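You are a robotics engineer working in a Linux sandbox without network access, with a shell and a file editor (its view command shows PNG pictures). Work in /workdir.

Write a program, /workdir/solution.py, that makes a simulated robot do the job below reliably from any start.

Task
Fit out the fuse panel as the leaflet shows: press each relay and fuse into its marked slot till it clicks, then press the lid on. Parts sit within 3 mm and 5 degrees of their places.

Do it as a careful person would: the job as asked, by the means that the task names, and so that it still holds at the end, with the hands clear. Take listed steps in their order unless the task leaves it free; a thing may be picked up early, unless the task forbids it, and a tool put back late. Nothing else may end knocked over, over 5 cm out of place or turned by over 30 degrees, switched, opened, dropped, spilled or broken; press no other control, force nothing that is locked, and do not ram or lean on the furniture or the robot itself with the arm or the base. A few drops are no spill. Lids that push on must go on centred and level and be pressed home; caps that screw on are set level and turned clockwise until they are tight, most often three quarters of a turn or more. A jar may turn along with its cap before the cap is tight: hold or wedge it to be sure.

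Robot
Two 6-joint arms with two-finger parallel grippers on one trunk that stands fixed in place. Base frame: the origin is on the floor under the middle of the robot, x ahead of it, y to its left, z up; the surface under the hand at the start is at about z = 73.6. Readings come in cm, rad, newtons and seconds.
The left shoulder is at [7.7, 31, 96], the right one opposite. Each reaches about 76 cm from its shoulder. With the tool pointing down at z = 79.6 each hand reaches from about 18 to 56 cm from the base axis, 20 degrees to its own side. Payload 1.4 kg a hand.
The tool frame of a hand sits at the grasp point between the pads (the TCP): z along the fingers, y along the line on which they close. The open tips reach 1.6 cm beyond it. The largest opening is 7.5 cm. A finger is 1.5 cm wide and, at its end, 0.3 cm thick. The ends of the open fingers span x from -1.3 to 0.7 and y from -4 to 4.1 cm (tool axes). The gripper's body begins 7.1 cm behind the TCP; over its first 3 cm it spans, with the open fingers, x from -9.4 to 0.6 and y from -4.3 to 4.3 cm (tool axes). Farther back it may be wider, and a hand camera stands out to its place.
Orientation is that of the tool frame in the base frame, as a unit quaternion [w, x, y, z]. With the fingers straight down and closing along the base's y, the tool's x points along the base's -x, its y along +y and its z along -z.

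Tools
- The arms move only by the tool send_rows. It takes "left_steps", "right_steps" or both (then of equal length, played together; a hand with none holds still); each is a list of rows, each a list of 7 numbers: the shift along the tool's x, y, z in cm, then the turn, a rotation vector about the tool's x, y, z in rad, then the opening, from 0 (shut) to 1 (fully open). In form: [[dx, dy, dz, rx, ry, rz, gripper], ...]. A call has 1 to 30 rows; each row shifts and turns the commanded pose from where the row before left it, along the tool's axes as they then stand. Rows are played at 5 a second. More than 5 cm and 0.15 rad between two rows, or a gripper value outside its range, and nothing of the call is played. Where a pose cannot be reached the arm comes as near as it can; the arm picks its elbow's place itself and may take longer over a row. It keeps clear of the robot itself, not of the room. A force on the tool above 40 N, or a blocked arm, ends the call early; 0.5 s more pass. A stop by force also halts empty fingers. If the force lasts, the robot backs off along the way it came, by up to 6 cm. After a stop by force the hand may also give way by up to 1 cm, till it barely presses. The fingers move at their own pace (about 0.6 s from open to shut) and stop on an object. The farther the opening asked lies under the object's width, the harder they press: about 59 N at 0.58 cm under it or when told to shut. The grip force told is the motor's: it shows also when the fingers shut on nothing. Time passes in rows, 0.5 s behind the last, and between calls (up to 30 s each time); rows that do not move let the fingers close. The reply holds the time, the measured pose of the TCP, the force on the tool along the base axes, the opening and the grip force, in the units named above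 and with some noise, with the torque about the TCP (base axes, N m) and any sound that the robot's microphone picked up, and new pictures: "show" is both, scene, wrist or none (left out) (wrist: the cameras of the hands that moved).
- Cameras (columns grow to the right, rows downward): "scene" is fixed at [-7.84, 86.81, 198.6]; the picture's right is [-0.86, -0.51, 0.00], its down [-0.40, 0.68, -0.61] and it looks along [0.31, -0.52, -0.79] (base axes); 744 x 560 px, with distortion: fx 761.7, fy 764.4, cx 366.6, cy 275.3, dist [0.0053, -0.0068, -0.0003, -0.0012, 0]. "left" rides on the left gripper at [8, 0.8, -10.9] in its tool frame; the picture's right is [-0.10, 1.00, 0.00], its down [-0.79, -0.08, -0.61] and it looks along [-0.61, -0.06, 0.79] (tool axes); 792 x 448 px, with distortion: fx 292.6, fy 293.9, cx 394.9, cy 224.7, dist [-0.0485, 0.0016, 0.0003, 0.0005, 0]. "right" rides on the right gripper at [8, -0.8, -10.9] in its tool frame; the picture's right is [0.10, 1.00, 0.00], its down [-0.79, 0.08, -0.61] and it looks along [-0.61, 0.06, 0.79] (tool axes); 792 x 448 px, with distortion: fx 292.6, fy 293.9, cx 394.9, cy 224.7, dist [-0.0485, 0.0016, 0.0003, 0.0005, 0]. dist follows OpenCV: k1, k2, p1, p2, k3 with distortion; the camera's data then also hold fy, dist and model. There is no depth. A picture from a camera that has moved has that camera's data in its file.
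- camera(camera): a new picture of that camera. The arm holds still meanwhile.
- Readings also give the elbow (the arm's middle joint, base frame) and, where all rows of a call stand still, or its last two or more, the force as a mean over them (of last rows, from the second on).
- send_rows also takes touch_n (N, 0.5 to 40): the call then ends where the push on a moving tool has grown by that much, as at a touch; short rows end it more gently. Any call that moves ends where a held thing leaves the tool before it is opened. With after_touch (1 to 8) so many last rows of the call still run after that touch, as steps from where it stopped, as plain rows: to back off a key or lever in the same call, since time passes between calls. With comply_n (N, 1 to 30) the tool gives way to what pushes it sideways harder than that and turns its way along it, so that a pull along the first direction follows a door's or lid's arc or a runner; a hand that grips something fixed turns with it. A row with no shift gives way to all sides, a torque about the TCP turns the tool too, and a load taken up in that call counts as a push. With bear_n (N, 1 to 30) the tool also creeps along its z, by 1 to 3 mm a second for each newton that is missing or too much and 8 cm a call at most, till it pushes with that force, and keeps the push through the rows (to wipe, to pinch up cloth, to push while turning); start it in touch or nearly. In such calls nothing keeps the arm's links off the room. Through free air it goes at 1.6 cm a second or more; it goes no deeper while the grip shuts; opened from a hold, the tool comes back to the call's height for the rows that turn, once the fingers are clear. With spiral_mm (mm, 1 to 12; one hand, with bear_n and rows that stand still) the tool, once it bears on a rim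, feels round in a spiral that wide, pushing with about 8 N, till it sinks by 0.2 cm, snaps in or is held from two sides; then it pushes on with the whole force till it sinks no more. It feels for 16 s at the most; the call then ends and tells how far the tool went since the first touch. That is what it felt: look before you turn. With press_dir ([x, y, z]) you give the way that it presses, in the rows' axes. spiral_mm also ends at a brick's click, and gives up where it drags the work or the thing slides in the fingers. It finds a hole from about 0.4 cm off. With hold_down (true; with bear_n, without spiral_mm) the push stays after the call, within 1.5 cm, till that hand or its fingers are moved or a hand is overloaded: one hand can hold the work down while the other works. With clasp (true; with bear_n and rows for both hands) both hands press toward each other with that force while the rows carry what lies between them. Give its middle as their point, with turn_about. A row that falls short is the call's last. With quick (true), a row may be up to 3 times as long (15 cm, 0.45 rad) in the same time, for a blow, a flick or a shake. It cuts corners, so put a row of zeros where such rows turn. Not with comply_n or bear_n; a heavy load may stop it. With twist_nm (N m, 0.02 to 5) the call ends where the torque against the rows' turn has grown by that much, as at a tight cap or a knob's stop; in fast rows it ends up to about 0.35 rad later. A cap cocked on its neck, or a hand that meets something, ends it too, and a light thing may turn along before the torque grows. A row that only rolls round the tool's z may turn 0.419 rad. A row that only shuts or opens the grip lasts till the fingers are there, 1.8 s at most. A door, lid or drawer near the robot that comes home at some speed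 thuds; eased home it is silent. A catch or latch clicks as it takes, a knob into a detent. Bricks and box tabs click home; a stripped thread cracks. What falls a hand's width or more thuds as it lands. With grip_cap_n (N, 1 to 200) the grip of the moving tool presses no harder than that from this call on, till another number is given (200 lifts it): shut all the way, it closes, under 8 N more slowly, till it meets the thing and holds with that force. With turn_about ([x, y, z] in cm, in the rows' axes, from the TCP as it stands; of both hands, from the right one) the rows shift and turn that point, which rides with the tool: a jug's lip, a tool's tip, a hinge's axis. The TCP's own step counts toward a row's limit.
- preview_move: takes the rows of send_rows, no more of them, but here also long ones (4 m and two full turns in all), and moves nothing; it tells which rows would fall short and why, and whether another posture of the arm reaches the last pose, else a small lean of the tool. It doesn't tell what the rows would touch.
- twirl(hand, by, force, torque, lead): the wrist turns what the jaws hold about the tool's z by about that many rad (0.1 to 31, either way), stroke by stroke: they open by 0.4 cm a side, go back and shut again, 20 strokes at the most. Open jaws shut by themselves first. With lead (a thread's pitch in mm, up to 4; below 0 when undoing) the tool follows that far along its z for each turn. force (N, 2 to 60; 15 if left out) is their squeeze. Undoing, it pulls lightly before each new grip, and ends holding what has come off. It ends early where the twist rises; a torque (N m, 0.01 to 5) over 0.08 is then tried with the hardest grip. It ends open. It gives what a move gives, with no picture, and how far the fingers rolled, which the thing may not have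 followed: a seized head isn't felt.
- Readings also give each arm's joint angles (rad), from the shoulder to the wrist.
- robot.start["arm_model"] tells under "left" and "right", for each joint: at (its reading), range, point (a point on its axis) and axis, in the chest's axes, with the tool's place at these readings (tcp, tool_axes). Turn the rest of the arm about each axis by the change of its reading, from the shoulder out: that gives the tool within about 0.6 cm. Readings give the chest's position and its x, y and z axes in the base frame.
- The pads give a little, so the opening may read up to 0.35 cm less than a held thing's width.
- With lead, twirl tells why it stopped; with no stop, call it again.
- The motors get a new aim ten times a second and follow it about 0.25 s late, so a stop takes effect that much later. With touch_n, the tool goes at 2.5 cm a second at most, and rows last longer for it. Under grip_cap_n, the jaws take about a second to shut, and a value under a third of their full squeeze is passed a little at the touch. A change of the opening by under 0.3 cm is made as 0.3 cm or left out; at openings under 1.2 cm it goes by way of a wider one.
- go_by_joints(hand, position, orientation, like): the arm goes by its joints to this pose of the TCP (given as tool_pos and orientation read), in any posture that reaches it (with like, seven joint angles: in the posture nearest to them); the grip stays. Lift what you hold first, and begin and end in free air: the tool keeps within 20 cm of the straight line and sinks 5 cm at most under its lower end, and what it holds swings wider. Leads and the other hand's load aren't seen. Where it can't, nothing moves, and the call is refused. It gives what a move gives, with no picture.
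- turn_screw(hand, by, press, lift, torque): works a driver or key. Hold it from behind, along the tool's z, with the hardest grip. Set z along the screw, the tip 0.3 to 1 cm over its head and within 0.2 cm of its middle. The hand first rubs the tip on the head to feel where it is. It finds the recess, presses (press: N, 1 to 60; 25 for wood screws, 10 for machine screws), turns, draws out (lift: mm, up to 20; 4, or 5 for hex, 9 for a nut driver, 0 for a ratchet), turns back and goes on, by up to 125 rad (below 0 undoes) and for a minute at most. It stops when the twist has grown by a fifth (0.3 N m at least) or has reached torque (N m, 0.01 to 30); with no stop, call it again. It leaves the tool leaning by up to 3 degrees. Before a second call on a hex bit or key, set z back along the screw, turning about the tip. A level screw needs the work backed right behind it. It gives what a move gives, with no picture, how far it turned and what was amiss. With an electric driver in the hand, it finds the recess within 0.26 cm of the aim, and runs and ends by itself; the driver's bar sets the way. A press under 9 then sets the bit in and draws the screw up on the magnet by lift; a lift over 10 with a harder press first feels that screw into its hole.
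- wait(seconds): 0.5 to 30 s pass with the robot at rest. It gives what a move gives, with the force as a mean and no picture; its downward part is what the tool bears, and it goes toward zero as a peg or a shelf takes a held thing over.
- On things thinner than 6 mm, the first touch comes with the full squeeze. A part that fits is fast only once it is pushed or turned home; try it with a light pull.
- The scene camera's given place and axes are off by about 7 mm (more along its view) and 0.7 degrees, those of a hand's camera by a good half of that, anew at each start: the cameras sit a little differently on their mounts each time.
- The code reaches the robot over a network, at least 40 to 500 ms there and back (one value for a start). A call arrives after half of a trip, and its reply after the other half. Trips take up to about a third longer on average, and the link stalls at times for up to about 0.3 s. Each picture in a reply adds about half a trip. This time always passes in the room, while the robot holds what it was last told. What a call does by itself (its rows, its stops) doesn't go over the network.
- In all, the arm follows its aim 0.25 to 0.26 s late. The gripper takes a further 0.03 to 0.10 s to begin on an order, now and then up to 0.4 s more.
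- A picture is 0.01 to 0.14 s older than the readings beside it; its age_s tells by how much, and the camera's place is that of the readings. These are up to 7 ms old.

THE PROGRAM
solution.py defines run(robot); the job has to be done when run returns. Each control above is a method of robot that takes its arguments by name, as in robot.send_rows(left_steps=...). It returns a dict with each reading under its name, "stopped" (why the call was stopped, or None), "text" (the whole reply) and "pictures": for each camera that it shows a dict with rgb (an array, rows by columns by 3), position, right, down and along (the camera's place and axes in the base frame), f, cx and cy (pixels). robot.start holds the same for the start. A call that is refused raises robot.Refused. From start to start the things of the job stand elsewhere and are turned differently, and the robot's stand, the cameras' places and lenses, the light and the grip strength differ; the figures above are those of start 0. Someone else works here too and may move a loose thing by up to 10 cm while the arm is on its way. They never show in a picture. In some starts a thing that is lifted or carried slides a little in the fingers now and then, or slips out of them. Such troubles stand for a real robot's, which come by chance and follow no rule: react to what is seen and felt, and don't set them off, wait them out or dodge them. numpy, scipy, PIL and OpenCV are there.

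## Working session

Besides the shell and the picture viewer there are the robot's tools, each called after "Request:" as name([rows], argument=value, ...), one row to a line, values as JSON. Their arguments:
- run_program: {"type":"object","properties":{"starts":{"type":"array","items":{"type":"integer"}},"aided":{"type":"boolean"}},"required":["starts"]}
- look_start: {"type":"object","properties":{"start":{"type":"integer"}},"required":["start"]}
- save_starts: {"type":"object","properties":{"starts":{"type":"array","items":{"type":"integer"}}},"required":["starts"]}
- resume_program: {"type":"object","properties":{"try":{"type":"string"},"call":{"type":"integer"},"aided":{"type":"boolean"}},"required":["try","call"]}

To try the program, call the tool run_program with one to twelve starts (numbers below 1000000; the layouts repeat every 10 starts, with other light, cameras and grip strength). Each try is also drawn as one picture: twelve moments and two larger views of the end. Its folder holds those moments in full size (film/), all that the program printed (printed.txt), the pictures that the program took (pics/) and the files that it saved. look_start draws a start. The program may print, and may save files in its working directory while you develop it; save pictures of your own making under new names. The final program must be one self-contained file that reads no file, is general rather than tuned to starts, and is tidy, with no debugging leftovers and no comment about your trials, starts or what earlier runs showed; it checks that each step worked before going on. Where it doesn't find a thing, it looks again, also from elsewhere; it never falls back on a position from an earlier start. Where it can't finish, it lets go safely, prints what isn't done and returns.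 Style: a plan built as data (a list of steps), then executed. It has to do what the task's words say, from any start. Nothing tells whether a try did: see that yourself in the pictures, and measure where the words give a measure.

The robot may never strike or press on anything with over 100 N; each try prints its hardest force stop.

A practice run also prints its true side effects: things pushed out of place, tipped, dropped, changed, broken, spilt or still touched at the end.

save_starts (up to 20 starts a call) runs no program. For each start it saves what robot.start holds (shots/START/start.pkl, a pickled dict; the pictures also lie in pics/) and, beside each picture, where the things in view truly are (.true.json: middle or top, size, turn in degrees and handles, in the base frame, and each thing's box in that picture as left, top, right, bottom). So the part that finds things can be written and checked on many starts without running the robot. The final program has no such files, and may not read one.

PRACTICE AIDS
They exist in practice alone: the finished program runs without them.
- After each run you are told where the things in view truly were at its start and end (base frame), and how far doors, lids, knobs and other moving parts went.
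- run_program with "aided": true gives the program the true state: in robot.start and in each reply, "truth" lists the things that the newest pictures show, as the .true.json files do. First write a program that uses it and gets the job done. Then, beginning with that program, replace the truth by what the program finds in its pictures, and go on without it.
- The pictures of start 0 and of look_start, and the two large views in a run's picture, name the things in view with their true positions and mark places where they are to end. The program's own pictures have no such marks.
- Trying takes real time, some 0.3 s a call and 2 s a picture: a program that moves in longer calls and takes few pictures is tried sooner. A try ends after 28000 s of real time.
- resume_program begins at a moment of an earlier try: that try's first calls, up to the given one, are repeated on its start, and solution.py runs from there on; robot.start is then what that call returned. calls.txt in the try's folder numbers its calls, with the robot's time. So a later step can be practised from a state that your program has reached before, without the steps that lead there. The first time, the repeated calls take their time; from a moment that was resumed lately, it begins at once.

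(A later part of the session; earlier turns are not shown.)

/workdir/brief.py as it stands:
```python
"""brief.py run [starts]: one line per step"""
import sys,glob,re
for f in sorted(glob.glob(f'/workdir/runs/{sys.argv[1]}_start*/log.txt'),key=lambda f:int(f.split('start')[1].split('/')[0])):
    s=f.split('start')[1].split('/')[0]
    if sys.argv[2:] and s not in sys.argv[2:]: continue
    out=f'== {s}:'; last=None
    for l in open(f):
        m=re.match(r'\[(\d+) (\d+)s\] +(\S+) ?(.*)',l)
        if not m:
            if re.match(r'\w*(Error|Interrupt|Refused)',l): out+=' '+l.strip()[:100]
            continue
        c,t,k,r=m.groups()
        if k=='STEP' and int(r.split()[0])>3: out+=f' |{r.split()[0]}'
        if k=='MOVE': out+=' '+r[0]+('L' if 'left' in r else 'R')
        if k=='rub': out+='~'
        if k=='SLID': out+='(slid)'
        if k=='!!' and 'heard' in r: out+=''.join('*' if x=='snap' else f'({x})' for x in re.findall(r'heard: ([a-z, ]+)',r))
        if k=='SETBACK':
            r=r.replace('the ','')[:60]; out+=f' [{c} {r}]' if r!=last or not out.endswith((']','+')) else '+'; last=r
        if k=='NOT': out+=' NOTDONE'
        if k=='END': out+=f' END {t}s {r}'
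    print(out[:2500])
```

Request:
run_program(starts=[57,19,1,28,80,83,64,45,110,112])

```text
start 57: the program ran to its end; ended at 1869 s after 745 calls; force stops 0; side effects: none; picture: runs/042_start57/film.png
truly, at the start (base frame, cm): relay middle [54.0, -10.2, 76.1], turned 97.0 degrees; relay middle [49.1, -32.9, 76.1], turned 173.0 degrees; relay middle [47.4, -24.4, 76.1], turned 0.0 degrees; relay middle [62.6, -45.4, 76.1], turned -142.0 degrees; relay middle [53.9, 4.0, 76.1], turned -126.0 degrees; maxi fuse middle [53.4, 16.8, 75.2], turned 148.0 degrees; maxi fuse middle [53.3, 46.3, 75.2], turned -29.0 degrees; maxi fuse middle [74.5, 41.3, 75.2], turned 107.0 degrees; maxi fuse middle [41.1, 18.3, 75.2], turned 20.0 degrees; maxi fuse middle [54.6, -2.1, 75.2], turned 26.0 degrees; maxi fuse middle [69.9, 21.4, 75.2], turned 74.0 degrees; maxi fuse middle [51.0, 27.2, 75.2], turned 117.0 degrees; maxi fuse middle [69.6, 47.4, 75.2], turned 157.0 degrees; maxi fuse middle [78.3, 11.8, 75.2], turned 62.0 degrees; maxi fuse middle [42.4, 12.7, 75.2], turned 58.0 degrees; fuse panel lid middle [79.2, -31.8, 78.2], turned -67.0 degrees
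truly, at the end (base frame, cm): relay middle [69.9, 10.9, 79.5], turned -81.0 degrees; maxi fuse middle [68.3, -7.2, 79.3], turned 99.0 degrees; maxi fuse middle [67.6, -2.8, 79.3], turned 99.0 degrees; maxi fuse middle [67.0, 1.5, 79.3], turned 99.0 degrees; maxi fuse middle [66.3, 5.9, 79.3], turned 99.0 degrees; maxi fuse middle [65.6, 10.3, 79.3], turned 99.0 degrees; fuse panel lid middle [66.9, 1.5, 81.1], turned 99.0 degrees

start 19: the program ran to its end; ended at 1746 s after 664 calls; force stops 0; side effects: none; picture: runs/042_start19/film.png
truly, at the start (base frame, cm): relay middle [35.5, -18.9, 75.6], turned 26.0 degrees; relay middle [68.5, 9.4, 75.6], turned 136.0 degrees; relay middle [60.8, -19.9, 75.6], turned 13.0 degrees; relay middle [67.4, 18.1, 75.6], turned -8.0 degrees; relay middle [40.9, 0.0, 75.6], turned 15.0 degrees; maxi fuse middle [32.4, 17.8, 74.6], turned 128.0 degrees; maxi fuse middle [63.6, 25.0, 74.6], turned -169.0 degrees; maxi fuse middle [60.8, 43.4, 74.6], turned -80.0 degrees; maxi fuse middle [34.7, 24.4, 74.6], turned 99.0 degrees; maxi fuse middle [37.7, 10.3, 74.6], turned -55.0 degrees; maxi fuse middle [34.8, 32.1, 74.6], turned 153.0 degrees; maxi fuse middle [33.7, 45.8, 74.6], turned 160.0 degrees; maxi fuse middle [53.6, 52.8, 74.6], turned 19.0 degrees; maxi fuse middle [64.7, 32.5, 74.6], turned 68.0 degrees; maxi fuse middle [39.8, 19.3, 74.6], turned 39.0 degrees; fuse panel lid middle [78.8, -20.2, 77.7], turned -142.0 degrees
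truly, at the end (base frame, cm): fuse panel lid middle [53.2, 14.0, 80.5], turned -78.0 degrees; fuse stand middle [45.9, 43.1, 75.1], turned -79.0 degrees; relay stand middle [50.3, -17.1, 75.1], turned -87.0 degrees

start 1: the program ran to its end; ended at 1794 s after 663 calls; force stops 0; side effects: none; picture: runs/042_start1/film.png
truly, at the start (base frame, cm): relay middle [41.9, -23.2, 76.4], turned 117.0 degrees; relay middle [34.1, -53.5, 76.4], turned 109.0 degrees; relay middle [9.1, -54.3, 76.4], turned 167.0 degrees; relay middle [36.1, -30.8, 76.4], turned -131.0 degrees; relay middle [33.9, -45.2, 76.4], turned -164.0 degrees; maxi fuse middle [66.8, -0.4, 75.4], turned -131.0 degrees; maxi fuse middle [66.3, -45.6, 75.4], turned -47.0 degrees; maxi fuse middle [90.4, -4.1, 75.4], turned 13.0 degrees; maxi fuse middle [83.6, -34.4, 75.4], turned 57.0 degrees; maxi fuse middle [77.6, -30.6, 75.4], turned -31.0 degrees; maxi fuse middle [55.4, -14.6, 75.4], turned -114.0 degrees; maxi fuse middle [82.3, -5.7, 75.4], turned -125.0 degrees; maxi fuse middle [47.7, -8.2, 75.4], turned -133.0 degrees; maxi fuse middle [49.0, -22.7, 75.4], turned 112.0 degrees; maxi fuse middle [63.3, -6.5, 75.4], turned 125.0 degrees; fuse panel lid middle [24.9, -70.9, 78.5], turned 42.0 degrees
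truly, at the end (base frame, cm): maxi fuse middle [48.6, -37.3, 79.5], turned 35.0 degrees; maxi fuse middle [52.2, -34.8, 79.5], turned 35.0 degrees; maxi fuse middle [53.3, -28.7, 79.5], turned 35.0 degrees; maxi fuse middle [49.7, -31.2, 79.5], turned 35.0 degrees; maxi fuse middle [56.9, -26.2, 79.5], turned 35.0 degrees; fuse panel lid middle [52.2, -34.8, 81.3], turned 35.0 degrees; relay stand middle [23.3, -45.8, 75.9], turned -145.0 degrees

start 28: the program ran to its end; ended at 2182 s after 876 calls; force stops 0; side effects: none; picture: runs/042_start28/film.png
truly, at the start (base frame, cm): relay middle [63.0, -7.9, 76.3], turned -46.0 degrees; relay middle [46.8, 7.6, 76.3], turned -97.0 degrees; relay middle [68.5, -40.9, 76.3], turned -10.0 degrees; relay middle [55.0, -4.8, 76.3], turned -18.0 degrees; relay middle [49.8, -18.7, 76.3], turned -71.0 degrees; maxi fuse middle [86.9, 33.8, 75.4], turned 17.0 degrees; maxi fuse middle [48.2, -4.7, 75.4], turned 95.0 degrees; maxi fuse middle [82.8, 40.7, 75.4], turned 43.0 degrees; maxi fuse middle [76.3, 26.6, 75.4], turned -124.0 degrees; maxi fuse middle [56.4, 30.8, 75.4], turned -104.0 degrees; maxi fuse middle [81.1, 17.3, 75.4], turned -125.0 degrees; maxi fuse middle [65.3, 23.4, 75.6], turned 44.0 degrees; maxi fuse middle [56.3, 16.4, 75.4], turned -18.0 degrees; maxi fuse middle [87.0, 25.2, 75.4], turned 180.0 degrees; maxi fuse middle [43.7, 28.9, 75.4], turned -21.0 degrees; fuse panel lid middle [73.6, -20.6, 78.4], turned 87.0 degrees
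truly, at the end (base frame, cm): fuse panel lid middle [67.4, 8.3, 81.3], turned 88.0 degrees

start 80: the program ran to its end; ended at 2048 s after 814 calls; force stops 0; side effects: none; picture: runs/042_start80/film.png
truly, at the start (base frame, cm): relay middle [29.7, -51.7, 76.0], turned -18.0 degrees; relay middle [41.2, -65.2, 76.0], turned 102.0 degrees; relay middle [39.5, -35.5, 76.0], turned -40.0 degrees; relay middle [21.8, -43.6, 76.0], turned -11.0 degrees; maxi fuse middle [63.0, -12.7, 75.0], turned -84.0 degrees; maxi fuse middle [59.8, -57.9, 75.0], turned 31.0 degrees; maxi fuse middle [70.3, -9.2, 75.0], turned -25.0 degrees; maxi fuse middle [75.2, -31.5, 75.0], turned -33.0 degrees; maxi fuse middle [57.3, -15.1, 75.0], turned 44.0 degrees; maxi fuse middle [76.5, -40.5, 75.0], turned 80.0 degrees; maxi fuse middle [72.5, -48.0, 75.0], turned -172.0 degrees; maxi fuse middle [47.3, -28.4, 75.0], turned 54.0 degrees; maxi fuse middle [86.2, -22.4, 75.0], turned -35.0 degrees; maxi fuse middle [76.6, -5.8, 75.0], turned 14.0 degrees; fuse panel lid middle [40.9, -89.2, 78.1], turned 7.0 degrees; relay stand middle [28.9, -65.4, 75.5], turned -129.0 degrees
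truly, at the end (base frame, cm): relay middle [62.6, -42.9, 79.5], turned 51.0 degrees; relay middle [59.9, -46.3, 79.4], turned -129.0 degrees; relay middle [57.1, -49.7, 79.4], turned -129.0 degrees; relay middle [54.3, -53.1, 79.4], turned -129.0 degrees; relay middle [51.5, -56.5, 79.4], turned -129.0 degrees; maxi fuse middle [59.2, -40.1, 79.1], turned 51.0 degrees; maxi fuse middle [56.5, -43.5, 79.1], turned 51.0 degrees; maxi fuse middle [53.7, -46.9, 79.1], turned 51.0 degrees; maxi fuse middle [50.9, -50.3, 79.2], turned 51.0 degrees; maxi fuse middle [50.3, -44.1, 79.1], turned 51.0 degrees; maxi fuse middle [53.0, -40.7, 79.1], turned 51.0 degrees; maxi fuse middle [47.5, -47.5, 79.2], turned 51.0 degrees; maxi fuse middle [55.8, -37.3, 79.1], turned 51.0 degrees; fuse panel lid middle [53.7, -46.9, 80.9], turned 51.0 degrees; relay stand middle [28.9, -65.4, 75.5], turned -129.0 degrees

start 83: the program ran to its end; ended at 1429 s after 601 calls; force stops 0; side effects: none; picture: runs/042_start83/film.png
truly, at the start (base frame, cm): relay middle [63.3, -40.6, 76.3], turned -143.0 degrees; relay middle [24.1, -47.3, 76.3], turned -157.0 degrees; relay middle [23.1, -54.8, 76.3], turned -144.0 degrees; relay middle [30.5, -26.3, 76.3], turned -27.0 degrees; relay middle [52.7, -43.2, 76.4], turned -131.0 degrees; maxi fuse middle [38.9, -9.6, 75.3], turned 100.0 degrees; maxi fuse middle [63.3, 22.5, 75.3], turned 94.0 degrees; maxi fuse middle [38.9, 22.1, 75.3], turned -22.0 degrees; maxi fuse middle [71.9, -0.1, 75.3], turned -88.0 degrees; maxi fuse middle [59.7, 14.3, 75.3], turned 82.0 degrees; maxi fuse middle [29.5, -0.3, 75.3], turned -12.0 degrees; maxi fuse middle [64.8, -3.3, 75.3], turned -10.0 degrees; maxi fuse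 middle [45.5, -7.4, 75.3], turned -142.0 degrees; maxi fuse middle [67.2, -28.3, 75.3], turned 99.0 degrees; maxi fuse middle [67.6, -13.1, 75.3], turned -64.0 degrees; fuse panel lid middle [57.2, -59.4, 78.4], turned -96.0 degrees
truly, at the end (base frame, cm): relay middle [55.4, -27.4, 79.7], turned -100.0 degrees; relay middle [54.7, -31.7, 79.7], turned -100.0 degrees; relay middle [53.9, -36.0, 79.7], turned -100.0 degrees; maxi fuse middle [51.8, -22.3, 79.4], turned 80.0 degrees; maxi fuse middle [46.0, -30.2, 79.4], turned 80.0 degrees; maxi fuse middle [50.3, -30.9, 79.4], turned 80.0 degrees; maxi fuse middle [49.6, -35.3, 79.4], turned 80.0 degrees; maxi fuse middle [48.3, -17.2, 79.4], turned 80.0 degrees; maxi fuse middle [46.7, -25.9, 79.4], turned 80.0 degrees; maxi fuse middle [47.5, -21.5, 79.5], turned 80.0 degrees; maxi fuse middle [51.1, -26.6, 79.4], turned 80.0 degrees; fuse panel lid middle [51.1, -26.6, 81.2], turned -100.0 degrees; relay stand middle [38.5, -54.8, 75.8], turned -100.0 degrees

start 64: the program ran to its end; ended at 1673 s after 615 calls; force stops 0; side effects: none; picture: runs/042_start64/film.png
truly, at the start (base frame, cm): relay middle [57.6, -30.5, 75.2], turned -150.0 degrees; relay middle [55.9, -0.7, 75.2], turned 91.0 degrees; relay middle [46.5, 1.1, 75.4], turned -61.0 degrees; relay middle [35.6, -18.6, 75.2], turned 53.0 degrees; relay middle [31.7, 6.9, 75.2], turned -123.0 degrees; maxi fuse middle [50.5, 40.5, 74.2], turned -128.0 degrees; maxi fuse middle [38.3, 2.1, 74.2], turned -168.0 degrees; maxi fuse middle [31.0, 13.6, 74.2], turned -11.0 degrees; maxi fuse middle [20.6, 34.9, 74.2], turned -115.0 degrees; maxi fuse middle [60.7, 22.2, 74.2], turned 4.0 degrees; maxi fuse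 middle [26.2, 25.5, 74.2], turned -37.0 degrees; maxi fuse middle [61.2, 50.3, 74.2], turned -52.0 degrees; maxi fuse middle [56.8, 57.1, 74.2], turned -103.0 degrees; maxi fuse middle [32.6, 28.8, 74.2], turned 113.0 degrees; maxi fuse middle [33.2, 20.7, 74.2], turned -159.0 degrees; fuse panel lid middle [73.1, -17.0, 77.3], turned -50.0 degrees
truly, at the end (base frame, cm): relay middle [48.8, 26.6, 78.6], turned 105.0 degrees; relay middle [53.3, 9.6, 78.6], turned -75.0 degrees; maxi fuse middle [44.6, 25.4, 78.4], turned 105.0 degrees; maxi fuse middle [49.1, 8.4, 78.4], turned 105.0 degrees; maxi fuse middle [44.8, 7.3, 78.3], turned 105.0 degrees; maxi fuse middle [41.5, 20.1, 78.3], turned 105.0 degrees; maxi fuse middle [40.3, 24.3, 78.3], turned 105.0 degrees; fuse panel lid middle [46.8, 16.9, 80.1], turned -75.0 degrees; fuse stand middle [37.7, 45.5, 74.7], turned -75.0 degrees; relay stand middle [47.3, -14.0, 74.7], turned -75.0 degrees

start 45: the program ran to its end; ended at 1515 s after 643 calls; force stops 0; side effects: none; picture: runs/042_start45/film.png
truly, at the start (base frame, cm): relay middle [53.2, -70.4, 76.1], turned -41.0 degrees; relay middle [40.2, -20.2, 76.1], turned 137.0 degrees; relay middle [31.2, -32.9, 76.1], turned -51.0 degrees; relay middle [66.9, -31.8, 76.1], turned 171.0 degrees; relay middle [47.2, -33.7, 76.4], turned -91.0 degrees; maxi fuse middle [42.6, -14.0, 75.1], turned -68.0 degrees; maxi fuse middle [39.6, -31.4, 75.1], turned 126.0 degrees; maxi fuse middle [41.5, -5.9, 75.1], turned -174.0 degrees; maxi fuse middle [66.2, -2.4, 75.1], turned 17.0 degrees; maxi fuse middle [61.7, 3.5, 75.1], turned 71.0 degrees; maxi fuse middle [36.3, 6.6, 75.1], turned 51.0 degrees; maxi fuse middle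 [55.3, -3.0, 75.1], turned 61.0 degrees; maxi fuse middle [65.8, -10.3, 75.1], turned -5.0 degrees; maxi fuse middle [73.1, 12.6, 75.1], turned -104.0 degrees; maxi fuse middle [63.0, 12.9, 75.1], turned -44.0 degrees; fuse panel lid middle [58.5, -47.9, 78.2], turned -89.0 degrees
truly, at the end (base frame, cm): relay middle [59.4, -10.3, 79.5], turned 89.0 degrees; relay middle [59.3, -14.7, 79.5], turned 89.0 degrees; relay middle [59.2, -19.1, 79.5], turned 89.0 degrees; relay middle [59.1, -23.4, 79.5], turned -91.0 degrees; relay middle [59.0, -27.8, 79.5], turned -91.0 degrees; maxi fuse middle [55.0, -10.2, 79.3], turned 89.0 degrees; maxi fuse middle [54.9, -14.6, 79.2], turned 89.0 degrees; maxi fuse middle [54.8, -19.0, 79.2], turned 89.0 degrees; maxi fuse middle [54.7, -23.4, 79.2], turned 89.0 degrees; maxi fuse middle [54.6, -27.7, 79.2], turned 89.0 degrees; maxi fuse middle [50.6, -10.1, 79.2], turned 89.0 degrees; maxi fuse middle [50.4, -18.9, 79.2], turned 89.0 degrees; maxi fuse middle [50.5, -14.5, 79.2], turned 89.0 degrees; maxi fuse middle [50.3, -23.3, 79.3], turned 89.0 degrees; maxi fuse middle [50.2, -27.7, 79.2], turned 89.0 degrees; fuse panel lid middle [54.8, -18.9, 81.0], turned -91.0 degrees

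start 110: the program ran to its end; ended at 1313 s after 563 calls; force stops 0; side effects: none; picture: runs/042_start110/film.png
truly, at the start (base frame, cm): relay middle [37.2, -12.5, 75.6], turned 27.0 degrees; relay middle [54.8, -14.0, 75.6], turned 147.0 degrees; relay middle [32.6, 5.9, 75.6], turned 5.0 degrees; relay middle [34.1, -34.1, 75.6], turned 79.0 degrees; relay middle [25.9, -12.4, 75.6], turned 34.0 degrees; maxi fuse middle [33.1, 38.6, 74.7], turned -39.0 degrees; maxi fuse middle [62.8, 4.4, 74.7], turned 76.0 degrees; maxi fuse middle [35.8, 46.2, 74.7], turned 20.0 degrees; maxi fuse middle [55.1, 33.9, 74.7], turned 12.0 degrees; maxi fuse middle [30.8, 32.9, 74.7], turned 89.0 degrees; maxi fuse middle [62.3, 28.5, 74.7], turned 125.0 degrees; maxi fuse middle [64.8, 20.4, 74.7], turned -127.0 degrees; maxi fuse middle [33.1, 16.4, 74.7], turned 99.0 degrees; maxi fuse middle [56.4, 48.1, 74.7], turned 10.0 degrees; maxi fuse middle [37.8, 53.0, 74.7], turned 60.0 degrees; fuse panel lid middle [71.6, -31.1, 77.7], turned 52.0 degrees
truly, at the end (base frame, cm): maxi fuse middle [47.2, -1.4, 78.8], turned 96.0 degrees; fuse panel lid middle [50.7, 7.8, 80.6], turned 96.0 degrees; fuse stand middle [46.2, 37.5, 75.1], turned -84.0 degrees; relay stand middle [46.3, -22.8, 75.1], turned -84.0 degrees

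start 112: the program ran to its end; ended at 1351 s after 566 calls; force stops 0; side effects: none; picture: runs/042_start112/film.png
truly, at the start (base frame, cm): relay middle [30.0, -20.1, 75.5], turned -12.0 degrees; relay middle [48.4, -12.9, 75.8], turned -88.0 degrees; relay middle [31.3, -29.7, 75.5], turned -85.0 degrees; relay middle [35.7, 3.1, 75.5], turned 49.0 degrees; relay middle [32.3, -3.8, 75.5], turned -63.0 degrees; maxi fuse middle [67.2, -4.5, 74.5], turned -4.0 degrees; maxi fuse middle [54.7, 18.9, 74.5], turned 167.0 degrees; maxi fuse middle [70.7, 31.7, 74.5], turned -97.0 degrees; maxi fuse middle [61.2, 27.0, 74.5], turned 154.0 degrees; maxi fuse middle [37.7, 11.1, 74.5], turned 102.0 degrees; maxi fuse middle [26.7, 9.8, 74.5], turned 3.0 degrees; maxi fuse middle [63.4, 13.6, 74.5], turned -16.0 degrees; maxi fuse middle [41.0, 19.0, 74.5], turned 96.0 degrees; maxi fuse middle [61.0, 21.6, 74.5], turned 175.0 degrees; maxi fuse middle [27.0, 43.6, 74.5], turned -27.0 degrees; fuse panel lid middle [64.0, -30.3, 77.6], turned 96.0 degrees
truly, at the end (base frame, cm): relay middle [55.4, 10.9, 78.9], turned 92.0 degrees; relay middle [55.5, 6.5, 78.9], turned 92.0 degrees; relay middle [55.7, 2.1, 78.9], turned -88.0 degrees; relay middle [55.8, -2.3, 78.9], turned -88.0 degrees; relay middle [55.9, -6.7, 79.0], turned 92.0 degrees; maxi fuse middle [51.5, -6.9, 78.6], turned 92.0 degrees; maxi fuse middle [51.1, 6.4, 78.6], turned 92.0 degrees; maxi fuse middle [47.0, -2.6, 78.6], turned 92.0 degrees; maxi fuse middle [51.4, -2.4, 78.6], turned 92.0 degrees; maxi fuse middle [51.0, 10.8, 78.6], turned 92.0 degrees; maxi fuse middle [46.6, 10.7, 78.6], turned 92.0 degrees; maxi fuse middle [46.9, 1.9, 78.6], turned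 92.0 degrees; maxi fuse middle [46.7, 6.2, 78.6], turned 92.0 degrees; maxi fuse middle [51.2, 2.0, 78.6], turned 92.0 degrees; maxi fuse middle [47.1, -6.9, 78.7], turned 92.0 degrees; fuse panel lid middle [51.2, 2.0, 80.4], turned 92.0 degrees
```

```bash
cd /workdir && cp -r src old/src_ctx13 && python3 brief.py 042 | sed -E 's/\|[0-9]+ (c[LR] )*f[LR]~\* //g' | cut -c1-700
```

```text
== 1: |4 dR dR dR dR rR(thud) [98 right arm stopped: stopped in row 10 (right hand): held thin] dR [115 40 A is not where it was] cR cL [141 fingers missed 60 A] dR rR(slid) rR cR cR rR(slid) dR |9 cR fR(slid) fR~* |21 END 1794s real 1801 cpu 169 MB 362
== 19: |4 dL dL cL dL |5 cR [90 FAN is not where it was] cR fL(slid) fL~~* |6 cL [154 something keeps fingers from FAN] cL fL~* |7 cR(slid) fL~* |20 tR cR fL [623 left arm stopped: stopped in row 6 (left hand): held thing l] fL(slid) [638 left arm stopped: stopped in row 14 (left hand): held thing ] fL~* |21 END 1746s real 1661 cpu 160 MB 363
== 28: |4 dL [46 30 A is not where it was] dL dR dL cL cR rL dL rL dL dL rL dL dL dL dL rL dL [284 60 A is not where it was] dL [298 60 A is not where it was] dL dL dL dL dL |8 dL [484 PUMP is not where it was] cL cL fL~* |21 END 2182s real 2055 cpu 229 MB 372
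== 45: |4 dL cR dR [71 30 A is not where it was] dR [85 30 A is not where it was] cR dL dL dL |21 END 1515s real 1507 cpu 158 MB 363
== 57: |4 dL dL cL tR cR dR cR rL dL [417 right arm stopped: stopped in row 3 (right hand): arm was bl] |12 cL fR~~* [721 right arm stopped: stopped in row 3 (right hand): arm was bl] |21 END 1869s real 1830 cpu 201 MB 363
== 64: |4 dL [263 left arm stopped: out of reach] |15 cL fL~ [410 left arm stopped: out of reach] pL* |16 cL fL~ [453 left arm stopped: out of reach] pL* |20 fR [575 fingers missed lid] cR fR~* |21 END 1672s real 1549 cpu 127 MB 359
== 80: |4 cR dR dR dR dR dR dR dR dR [114 20 A is not where it was] dR [130 20 A is not where it was] dR [145 20 A is not where it was] dR dR dL cR rR(slid) dR [223 50 A is not where it was] dR [238 50 A is not where it was] dR dR dR dR |7 cR [371 something keeps fingers from MAIN] cR fR~* |20 fR(slid) fR~* |21 END 2048s real 1923 cpu 184 MB 376
== 83: |4 dL dL dR cR dR dL dL dR [546 right arm stopped: out of reach] [578 right arm stopped: out of reach] |21 END 1429s real 1397 cpu 140 MB 362
== 110: |4 cL |20 fR [524 fingers missed lid] tR fR~* |21 END 1313s real 1342 cpu 125 MB 364
== 112: |4 dL cL dL dR [83 60 A is not where it was] dR [97 60 A is not where it was] dR |6 cR fL~ pL* |21 END 1351s real 1338 cpu 129 MB 363
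```

View /workdir/runs/042_start112/film.png

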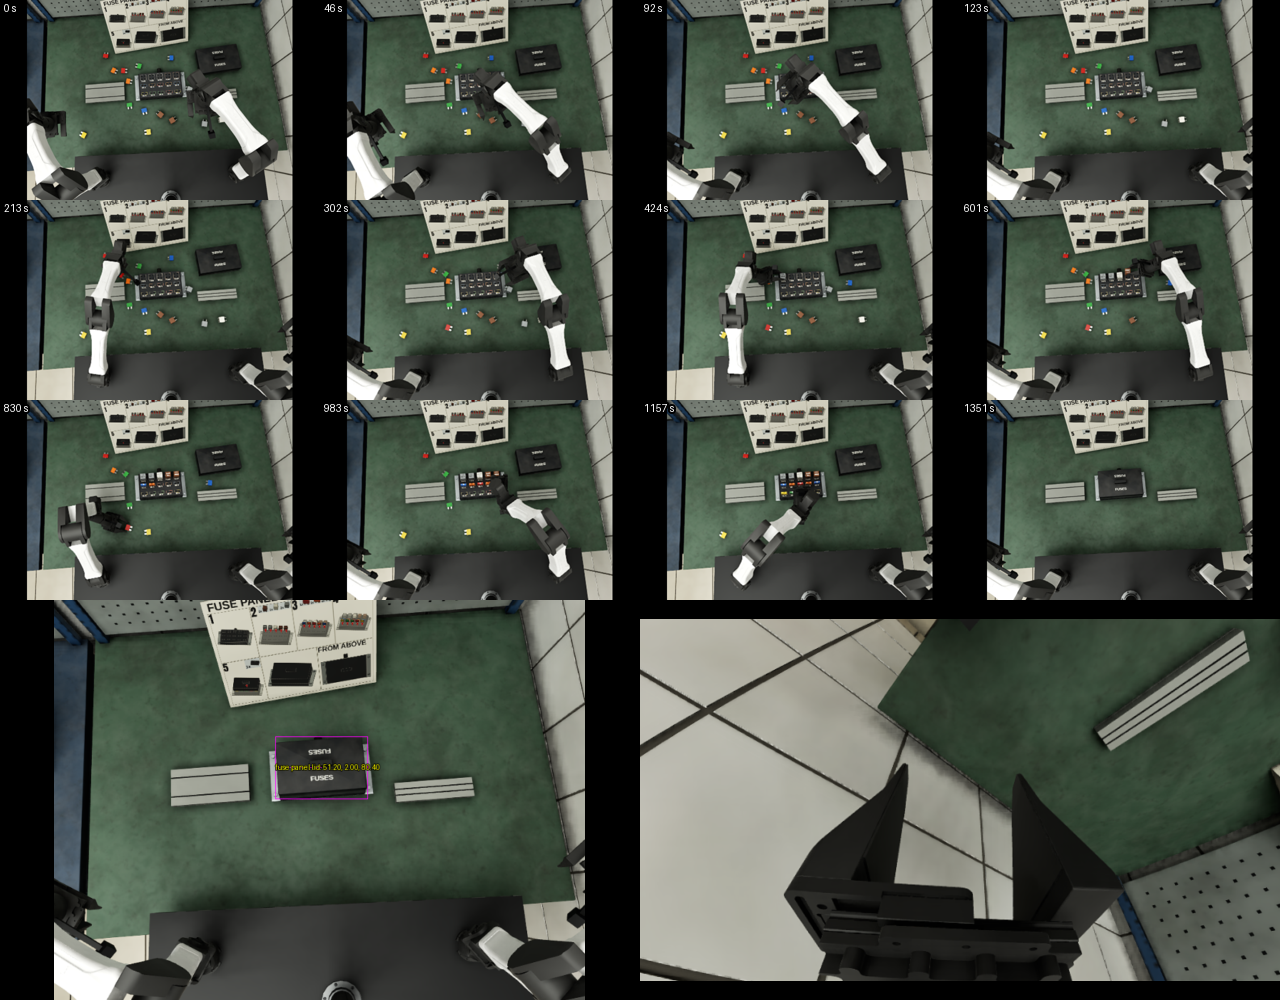

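```bash
cd /workdir && cat src/10_geometry.py src/20_things.py src/30_arm.py
```

```text
"""Fits out the fuse panel: the relays, the two rows of fuses, then the lid.

Lengths are in cm, angles in rad, forces in N. A pose is a 4 x 4 matrix in the base frame.
"""
import re
from contextlib import contextmanager, suppress
from dataclasses import dataclass, replace
from itertools import product

import cv2
import numpy as np
from scipy.optimize import least_squares
from scipy.spatial.transform import Rotation

# ---------------------------------------------------------------- geometry

UP = np.array([0.0, 0.0, 1.0])
CORNERS = np.array(list(product((-1.0, 1.0), repeat=3)))


class Setback(Exception):
    """A step did not work out; looking again and planning anew may help."""


def length(vectors):
    return np.linalg.norm(vectors, axis=-1)


def unit(vectors):
    return vectors / np.maximum(length(vectors), 1e-12)[..., None]


def rot(vectors):
    vectors = np.array(vectors, float)
    return Rotation.from_rotvec(vectors.reshape(-1, 3)).as_matrix().reshape(*vectors.shape, 3)


def rotvec(pose):
    return Rotation.from_matrix(pose[..., :3, :3]).as_rotvec()


def frame(axes=np.eye(3), origin=(0, 0, 0)):
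    pose = np.zeros((*np.broadcast_shapes(np.shape(axes)[:-2], np.shape(origin)[:-1]), 4, 4))
    pose[..., :3, :3], pose[..., :3, 3], pose[..., 3, 3] = axes, origin, 1
    return pose


def inverse(pose):
    back = np.swapaxes(pose[..., :3, :3], -1, -2)
    return frame(back, -(back @ pose[..., :3, 3:])[..., 0])


def apply(pose, points):
    points = np.asarray(points, float)
    origin = pose[..., :3, 3] if points.ndim == 1 else pose[..., None, :3, 3]
    return points @ np.swapaxes(pose[..., :3, :3], -1, -2) + origin


def shifted(pose, shift):
    return frame(pose[..., :3, :3], pose[..., :3, 3] + shift)


def raised(pose, height):
    return shifted(pose, np.multiply.outer(height, UP))


def nudge(pose, step):
    """The pose after a shift and a turn along its own axes."""
    return pose @ frame(rot(step[..., 3:]), step[..., :3])


def difference(pose, other):
    """The step that nudges the pose onto the other."""
    between = inverse(pose) @ other
    return np.concatenate([between[..., :3, 3], rotvec(between)], axis=-1)


def heading(angle):
    return np.stack([np.cos(angle), np.sin(angle), np.zeros_like(angle)], axis=-1)


def level_pose(yaw, origin=(0, 0, 0)):
    return frame(rot(np.multiply.outer(yaw, UP)), origin)


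def tool_axes(yaw, lean):
    """Fingers down, camera on the side opposite to yaw; lean swings the tips toward yaw."""
    ahead, lean = heading(yaw), np.asarray(lean)[..., None]
    z = np.sin(lean) * ahead - np.cos(lean) * UP
    y = np.broadcast_to(np.cross(UP, ahead), z.shape)
    return np.stack([np.cross(y, z), y, z], axis=-1)


def lowest(points):
    """The middle of the lowest of the points."""
    weights = np.exp(-10 * (points[..., 2:] - points[..., 2:].min(axis=-2, keepdims=True)))
    return (weights * points).sum(axis=-2) / weights.sum(axis=-2)


def grid(*axes):
    return np.stack(np.meshgrid(*axes, indexing="ij"), axis=-1).reshape(-1, len(axes)).astype(float)


def blur(image, sigma):
    return cv2.GaussianBlur(np.asarray(image, np.float32), (0, 0), sigma)


def fill_hull(image, pixels, value):
    hull = cv2.convexHull(np.round(np.clip(pixels, -5000, 5000) * 16).astype(np.int32).reshape(-1, 2))
    cv2.fillConvexPoly(image, hull, value, shift=4)
    return image


def sample(image, pixels):
    flat = np.asarray(pixels, np.float32).reshape(-1, pixels.shape[-2], 2)
    values = cv2.remap(image, flat, None, cv2.INTER_LINEAR)
    return values.reshape(*pixels.shape[:-1], *image.shape[2:])
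# ---------------------------------------------------------------- the things of the job


class Shape:
    """A thing made of boxes (centre, half size). The first is its body; z is up once it is fitted.

    Its rests are the poses in which it can lie or stand on a level top, given as quarter turns about x, y and z.
    Its grip is the box by which it is held; it is lifted and lowered straight by its hover height.
    """

    def __init__(self, *boxes, rests=((0, 0, 0),), grip=0, hover=5.0):
        self.boxes, self.hover = np.array(boxes, float), hover
        self.body, self.grip, self.half = self.boxes[0], self.boxes[grip], self.boxes[0, 1]
        self.corners = self.boxes[:, :1] + CORNERS * self.boxes[:, 1:]
        self.points = np.vstack([centre + grid(*(np.linspace(-h, h, 2 + int(h / 1.5)) for h in half))
                                 for centre, half in self.boxes])
        turned = frame(Rotation.from_euler("XYZ", np.array(rests) * np.pi / 2).as_matrix())
        self.rests = raised(turned, -apply(turned, self.points)[..., 2].min(axis=-1))


@dataclass(eq=False)
class Thing:
    """A lost thing has to be searched for; a vouched one is taken to be in its place, whatever a picture shows."""

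    kind: str
    shape: Shape
    pose: np.ndarray
    seated: bool = False
    clicked: bool = False
    lost: bool = False
    vouched: bool = False
    doubts: int = 0
    slides: int = 0
    pushes: int = 0

    @property
    def place(self):
        return self.pose[:3, 3]

    @property
    def top(self):
        return np.append(self.place[:2], apply(self.pose, self.shape.corners[0])[:, 2].max())

    @property
    def small(self):
        return self.shape in (FUSE, RELAY)

    @property
    def on_edge(self):
        return self.shape is FUSE and abs(self.pose[2, 0]) < 0.5


PITCH = 4.4
PANEL_HALF = np.array([6.6, 11.0])
PANEL_HEIGHT = 4.0
SEAT_DEPTH = 1.2
PANEL = Shape(((0, 0, -2), (6.6, 11, 2)), ((0, 0, -3.5), (6.6, 13.2, 0.5)), ((7.6, 0, -2.3), (1, 1.3, 1.3)))
FUSE = Shape(((0, 0, 0), (0.45, 1.45, 1.05)), *(((0, y, -1.65), (0.04, 0.4, 0.6)) for y in (-0.8, 0.8)),
             rests=[(0, -1, 0), (1, 0, 0), (0, 2, 0)])
RELAY = Shape(((0, 0, 0), (1.4, 1.4, 1.3)), *(((x, y, -1.9), (0.04, 0.32, 0.6)) for x, y in grid([-0.8, 0.8], [-0.8, 0.8])),
              rests=[(0, -1, 1), (0, -1, 0), (0, 2, 0), (0, 0, 0)])
LID = Shape(((0, 0, 0), (7, 11.4, 2.5)), ((0, 0, 3.5), (0.8, 3, 1)), grip=1, hover=9.0)
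STANDS = Shape(((0, 0, 0), (5, 10.5, 0.9))), Shape(((0, 0, 0), (2.6, 10, 0.9)))
COLOURS = {
    "FAN": (150, 150, 150), "MAIN": (225, 225, 220), "PUMP": (150, 90, 55),
    "20 A": (235, 215, 50), "30 A": (65, 185, 75), "40 A": (240, 140, 45),
    "50 A": (205, 50, 40), "60 A": (50, 110, 205),
}
LEAFLET = [["FAN", "FAN", "MAIN", "PUMP", "PUMP"],
           ["60 A", "40 A", "50 A", "40 A", "60 A"],
           ["20 A", "30 A", "30 A", "50 A", "20 A"]]


def shape_of(kind):
    return LID if kind == "lid" else RELAY if kind in LEAFLET[0] else FUSE


def slot_centre(row, column):
    """Panel axes: x to the relay row, y to the left, z up from its top."""
    return np.array([(1 - row) * PITCH, (2 - column) * PITCH, 0.0])
# ---------------------------------------------------------------- the arms

FULL_OPENING = 7.5
FINGERTIP = np.array([0, 0, 1.6])
JOINT_GAINS = np.array([80.0, 80, 80, 10, 10, 10])
JOINT_SLACK = np.array([3, 8, 6, 6, 4, 6]) * 1e-3
JOINT_FLEX = np.array([0.7, 0.7, 0.7, 4, 3, 3]) * 1e-3
JOINT_PLAY = 0.0022
MOST_CORRECTION = 0.14
# An arm's errors, in sixes: joint offsets, camera mount, joint flex, joint play, and the shift and turn of the
# whole arm by which the robot makes up for them.
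USUAL_ERRORS = np.array([*[0] * 12, *JOINT_FLEX, *JOINT_PLAY * np.array([1, 0, 0, 1, 1, 0.5]), 0, 0, 0, 0, -0.017, 0])
ERROR_SPREAD = np.append(np.repeat([0.015, 0.04, 0.4, 0.006, 0.001, 0.002, 0.001], [3, 3, 3, 3, 3, 3, 6]),
                         [1.2, 0.5, 0.3, 0.004, 0.008, 0.012])


class Kinematics:
    """Joints: swing, shoulder, elbow, pitch, bend, roll."""

    def __init__(self, model, chest):
        self.used = [i for i, axis in enumerate(model["axis"]) if length(axis) > 0.5]
        points = apply(chest, np.array(model["point"])[self.used])
        axes = unit(np.array(model["axis"])[self.used] @ chest[:3, :3].T)
        self.home = chest @ frame(rot(rotvec(np.transpose(model["tool_axes"]))), model["tcp"])
        self.base = np.append(points[0, :2], points[1, 2])
        wrist = points[5] + axes[5] * ((points[4] - points[5]) @ axes[5])
        self.links = length(np.diff([self.base, *points[1:4], wrist], axis=0))
        self.wrist = apply(inverse(self.home), wrist)
        self.rest = self.solve(self.home)
        self.signs = np.sign((self.chain(self.rest)[2] * axes).sum(axis=1))
        self.at = np.array(model["at"])
        self.low, self.high = np.sort([self.from_readings(end) for end in np.transpose(model["range"])], axis=0)
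        self.low[2] = 0.15

    def from_readings(self, readings):
        return self.rest + (readings - self.at)[self.used] * self.signs

    def solve(self, pose):
        offset, upper, fore, neck = self.links
        wrist = apply(pose, self.wrist) - self.base
        swing = np.arctan2(wrist[..., 1], wrist[..., 0])
        c, s = np.cos(swing)[..., None], np.sin(swing)[..., None]
        out, side = c * pose[..., 0, :3] + s * pose[..., 1, :3], c * pose[..., 1, :3] - s * pose[..., 0, :3]
        pitch = np.arctan2(out[..., 2], pose[..., 2, 2]) % (2 * np.pi)
        ahead = length(wrist[..., :2]) - offset - neck * np.sin(pitch)
        above = wrist[..., 2] - neck * np.cos(pitch)
        span = np.hypot(ahead, above)
        elbow = np.arccos(np.clip((span ** 2 - upper ** 2 - fore ** 2) / (2 * upper * fore), -1, 1))
        shoulder = np.arctan2(ahead, above) - np.arctan2(fore * np.sin(elbow), upper + fore * np.cos(elbow))
        bend, roll = np.arcsin(np.clip(side[..., 2], -1, 1)), np.arctan2(side[..., 0], side[..., 1])
        return np.stack([swing, shoulder, elbow, pitch - shoulder - elbow, bend, roll], -1)

    def chain(self, joints):
        """The tool pose, and a point on each joint's axis with that axis."""
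        out, side = heading(joints[..., 0]), heading(joints[..., 0] + np.pi / 2)
        points = [self.base + 0 * out, self.base + self.links[0] * out]
        for link in (1, 2, 3):
            pitch = joints[..., 1:link + 1].sum(axis=-1, keepdims=True)
            along = np.sin(pitch) * out + np.cos(pitch) * UP
            points.append(points[-1] + self.links[link] * along)
        bend, roll = joints[..., 4:5], joints[..., 5:6]
        x = np.cross(side, along)
        y, z = np.cos(bend) * side - np.sin(bend) * along, np.cos(bend) * along + np.sin(bend) * side
        axes = np.stack([np.cos(roll) * x + np.sin(roll) * y, np.cos(roll) * y - np.sin(roll) * x, z], -1)
        return (frame(axes, points[-1] - axes @ self.wrist), np.stack(points + points[-1:], -2),
                np.stack([UP + 0 * out, side, side, side, -x, z], -2))

    def forward(self, joints):
        return self.chain(joints)[0]

    def within(self, joints, margin):
        return np.clip(joints, self.low + margin, self.high - margin)

    def jacobian(self, joints, point=(0, 0, 0)):
        tool, points, axes = self.chain(joints)
        return np.cross(axes, apply(tool, point) - points).T

    def turns_for(self, joints, step):
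        """The joint turns that do what a small step of the whole arm would; they are cut short near a straight elbow."""
        _, points, axes = self.chain(joints)
        turns = step @ np.linalg.inv(np.concatenate([np.cross(axes, self.base - points), axes], axis=-1) + 1e-6 * np.eye(6))
        return turns / np.maximum(np.abs(turns).max(axis=-1, keepdims=True) / MOST_CORRECTION, 1)

    def gravity(self, joints):
        """The rough torque of the arm's weight about each joint."""
        tool, points, axes = self.chain(joints)
        middles = (points[..., 1:, :] + points[..., :-1, :]) / 2
        centres = np.concatenate([middles, apply(tool, [[-4.6, 0, -9]])], axis=-2)
        weights = np.triu(np.ones(6)) * [0, 0.118, 0.098, 0.044, 0.039, 0.059]
        levers = weights @ centres - weights.sum(axis=1)[:, None] * points
        return (np.cross(UP, levers) * axes).sum(axis=-1)


def finger_outline(opening, side):
    inner = np.array([[0.7, 0, 1.6], [-0.8, 0, 1.6], [0.6, 0, -6.5], [-9.4, 0, -5.3]])
    outer = inner + np.outer([0.3, 0.3, 2.6, 0.6], [0, 1, 0])
    return (np.vstack([inner, outer]) + [0, opening / 2, 0]) * [1, side, 1]


def hand_balls(opening):
    """Balls (x, y, z, radius) that fill the hand; those far from the tips include some room to spare."""
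    finger = np.array([[0.45, 0.1, 1.35, 0.2], [-0.55, 0.1, 1.35, 0.2], [0.4, 0.25, 0, 0.3], [-2, 0.2, 0, 0.25],
                       [0.2, 0.5, -1.8, 0.55], [-2, 0.5, -1.8, 0.5], [-4.2, 0.45, -1.9, 0.45],
                       [-0.1, 1, -4, 1], [-3.4, 0.9, -4, 0.95], [-6.3, 0.8, -4.1, 0.85],
                       [-0.4, 1.6, -6.4, 1.6], [-4.4, 1.3, -6.2, 1.3], [-8.4, 1, -6.1, 1.1]])
    finger[:, 1] += opening / 2
    body = [[x, y, -8.5, 1.9] for x in (-7.6, -4.4, -1.2) for y in (-3, 0, 3)]
    return np.vstack([finger, finger * [1, -1, 1, 1], body,
                      grid([-8.6], [-3.6, 3.6], [-7.6], [1.3]), [[-4.4, 0, -12.5, 3.6], [4, 0, -11.5, 1.5], [8.6, 0, -11.7, 2.3]]])


class Arm:
    """Moves one arm by its joints, and knows how its readings differ from the truth."""

    def __init__(self, robot, name, chest):
        start = robot.start
        self.robot, self.name = robot, name
        self.kin = Kinematics(start["arm_model"][name], chest)
        self.nominal_mount = inverse(self.kin.home) @ camera_pose(start["pictures"][name])
        self.adopt(USUAL_ERRORS)
        self.joints = self.command = self.kin.rest
        self.trail, self.clicked, self.adrift = np.zeros(6), False, False
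        self.take(start)
        self.opening = min(self.width, FULL_OPENING)
        self.load = self.hold = self.imprint = None

    def adopt(self, errors):
        self.errors = errors
        self.mount = nudge(self.nominal_mount, errors[6:12])

    def take(self, reply):
        joints = self.kin.from_readings(reply[f"{self.name}_joint angles"])
        miss = reply[f"{self.name}_tool_pos"] - self.kin.forward(joints)[:3, 3]
        joints = joints + np.linalg.pinv(self.kin.jacobian(joints)) @ miss
        self.trail = np.clip(self.trail + (joints - self.joints) / JOINT_PLAY, -1, 1)
        self.joints, self.reply = joints, reply
        self.width = reply[f"{self.name}_width"]
        for sound in re.findall("snap|pop", " ".join(re.findall("heard.*", reply.get("text", "")))):
            self.clicked = sound == "snap"

    def misreading(self, joints, trail, errors):
        """What those errors add to the joints' readings."""
        weight = self.kin.gravity(joints + errors[:6])
        pulled = np.tanh(weight / 0.1)
        play = errors[18:24] * (pulled - (1 - np.abs(pulled)) * trail)
        return errors[:6] + errors[12:18] * weight + play + self.kin.turns_for(joints, errors[24:])

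    def camera(self, joints, trail, errors):
        return self.kin.forward(joints + self.misreading(joints, trail, errors)) @ nudge(self.nominal_mount, errors[6:12])

    @property
    def posture(self):
        return self.joints + self.misreading(self.joints, self.trail, self.errors)

    @property
    def pose(self):
        return self.kin.forward(self.posture)

    def reading_at(self, posture, rounds=8):
        joints = posture - self.errors[:6]
        for _ in range(rounds):
            joints = posture - self.misreading(joints, self.trail, self.errors)
        return joints

    def margin(self, postures):
        """How far the joints are from their ends, and the arm from its full stretch, both truly and as read."""
        joints, bent = postures.copy(), postures[..., 2] > self.kin.low[2]
        joints[bent] = self.reading_at(postures[bent], 2)
        stretch = 0.6 * (np.minimum(joints, postures)[..., 2] ** 2 - self.kin.low[2] ** 2)
        return np.minimum(np.minimum(joints - self.kin.low, self.kin.high - joints).min(axis=-1), stretch)

    def balls(self, postures, opening):
        """The centres and radii of balls that fill the hand and the arm."""
        tool, points, axes = self.kin.chain(postures)
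        hand = hand_balls(opening)
        shares = np.array([[0.5, 0.5, 0, 0], [0.25, 0.75, 0, 0], [0, 1, 0, 0], [0, 0.7, 0.3, 0],
                           [0, 0.35, 0.65, 0], [0, 0, 1, 0], [0, 0, 0, 1]])
        motor = points[..., 4:5, :] + 5.5 * axes[..., 4:5, :]
        centres = np.concatenate([apply(tool, hand[:, :3]), motor, shares @ points[..., 1:5, :]], axis=-2)
        return centres, np.append(hand[:, 3], [3.8, 4, 4, 5, 5, 4.5, 4.5, 4])

    def play(self, commands, **options):
        """Sends joint commands as rows, splitting those that are too long."""
        way = np.vstack([self.command, self.kin.within(commands, 0.01)])
        poses = self.kin.forward(way)
        splits = 1 + (length(difference(poses[:-1], poses[1:]).reshape(-1, 2, 3)) / [4.5, 0.14]).max(axis=1).astype(int)
        commands = np.vstack([np.linspace(a, b, n + 1)[1:] for a, b, n in zip(way, way[1:], splits)])
        for first in range(0, len(commands), 30):
            batch = commands[first:first + 30]
            poses = self.kin.forward(np.vstack([self.command, batch]))
            rows = [[*step.round(6).tolist(), self.opening / FULL_OPENING] for step in difference(poses[:-1], poses[1:])]
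            last = first + 30 >= len(commands)
            try:
                self.take(self.robot.send_rows(**{f"{self.name}_steps": rows}, **(options if last else {})))
            except self.robot.Refused as refusal:
                raise Setback(f"the {self.name} arm refused a move") from refusal
            self.command = batch[-1]
            text, stopped = self.reply["text"], self.reply["stopped"]
            if stopped or "out of reach" in text:
                self.command, self.adrift = self.joints, True
                self.anchor()
                raise Setback(f"the {self.name} arm stopped: {stopped or 'out of reach'}")

    def anchor(self):
        """Rows count from a pose that is not told, drifts, and jumps at a stop. This sets it to the present command."""
        pose = self.kin.forward(self.command)
        quaternion = np.roll(Rotation.from_matrix(pose[:3, :3]).as_quat(), 1)
        with suppress(self.robot.Refused):
            self.take(self.robot.go_by_joints(hand=self.name, position=pose[:3, 3].tolist(), orientation=quaternion.tolist(),
                                              like=list(self.reply[f"{self.name}_joint angles"])))
            self.adrift = False

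    def follow(self, commands, speed=1.0, still=0, **options):
        """Runs through the commands, easing in and out."""
        corners = np.array([self.command, *commands])
        way = np.vstack([np.linspace(a, b, 8, endpoint=False) for a, b in zip(corners, corners[1:])] + [corners[-1]])
        poses = self.kin.forward(way)
        steps = difference(poses[:-1], poses[1:])
        rows = np.max([length(steps[:, :3]) / 3.8, length(steps[:, 3:]) / 0.135,
                       np.abs(np.diff(way, axis=0)).max(axis=1) / 0.16], axis=0) / speed
        done = np.append(0, np.cumsum(rows + 1e-9))
        count = int(np.ceil(done[-1] + min(2.6, 3.2 * np.sqrt(done[-1]))))
        pace = np.minimum(np.minimum(np.arange(count) + 1, np.arange(count)[::-1] + 0.3), 3)
        marks = np.cumsum(pace) / pace.sum() * done[-1]
        timed = np.transpose([np.interp(marks, done, joint) for joint in way.T])
        self.play([*timed, *[corners[-1]] * still], **options)

    def aim(self, pose):
        return self.reading_at(self.kin.solve(pose))

    def slide(self, pose, speed=0.5, **options):
        """Goes straight to a near pose, leading each joint by its slack."""
        here = self.pose
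        commands = self.aim(nudge(here, np.outer(np.linspace(0.25, 1, 4), difference(here, pose))))
        way = np.clip((commands[-1] - self.joints) / 0.002, -1, 1)
        resting = np.clip(self.command - self.joints, -0.6 * JOINT_SLACK, 0.6 * JOINT_SLACK)
        self.follow(commands + JOINT_SLACK * way + (1 - np.abs(way)) * resting, speed, **options)

    def strain(self, posture, force, point):
        """The torques that a push at a point of the tool takes, and how far the readings run ahead under them."""
        torque, weight = self.kin.jacobian(posture, point).T @ force / 100, self.kin.gravity(posture)
        return torque, JOINT_FLEX * torque + JOINT_PLAY * (np.tanh(weight / 0.1) - np.tanh((weight - torque) / 0.1))

    def pushing(self, pose, force, point=FINGERTIP):
        """The command under which the soft joints, at that pose, push with that force."""
        posture = self.kin.solve(pose)
        torque, ahead = self.strain(posture, force, point)
        return self.reading_at(posture + ahead + torque / JOINT_GAINS)

    def pose_under(self, force, point=FINGERTIP):
        return self.kin.forward(self.posture - self.strain(self.posture, force, point)[1])

    def ramp(self, *legs, **options):
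        """Goes evenly through (command, rows) legs."""
        commands = [self.command]
        for command, rows in legs:
            commands += list(np.linspace(commands[-1], command, rows + 1)[1:])
        self.play(commands[1:], **options)

    def stroke(self, poses, forces, point=FINGERTIP):
        """Bears on something with those forces and moves along the poses, one to a row."""
        postures = self.kin.solve(poses)
        leads = JOINT_SLACK * np.clip(np.diff(postures, axis=0, prepend=postures[:1]) / 0.0015, -1, 1)
        commands = np.array([self.pushing(pose, force, point) for pose, force in zip(poses, np.broadcast_to(forces, (len(poses), 3)))])
        self.ramp((commands[0], 3), *((command, 1) for command in (commands + leads)[1:]), (commands[-1], 2))

    def set_opening(self, opening, **options):
        self.opening = float(min(opening, FULL_OPENING))
        self.play([self.command], **options)

    def look(self):
        if self.name not in self.reply["pictures"]:
            self.play([self.command], show="wrist")
        return View(self.reply["pictures"][self.name], self)
```

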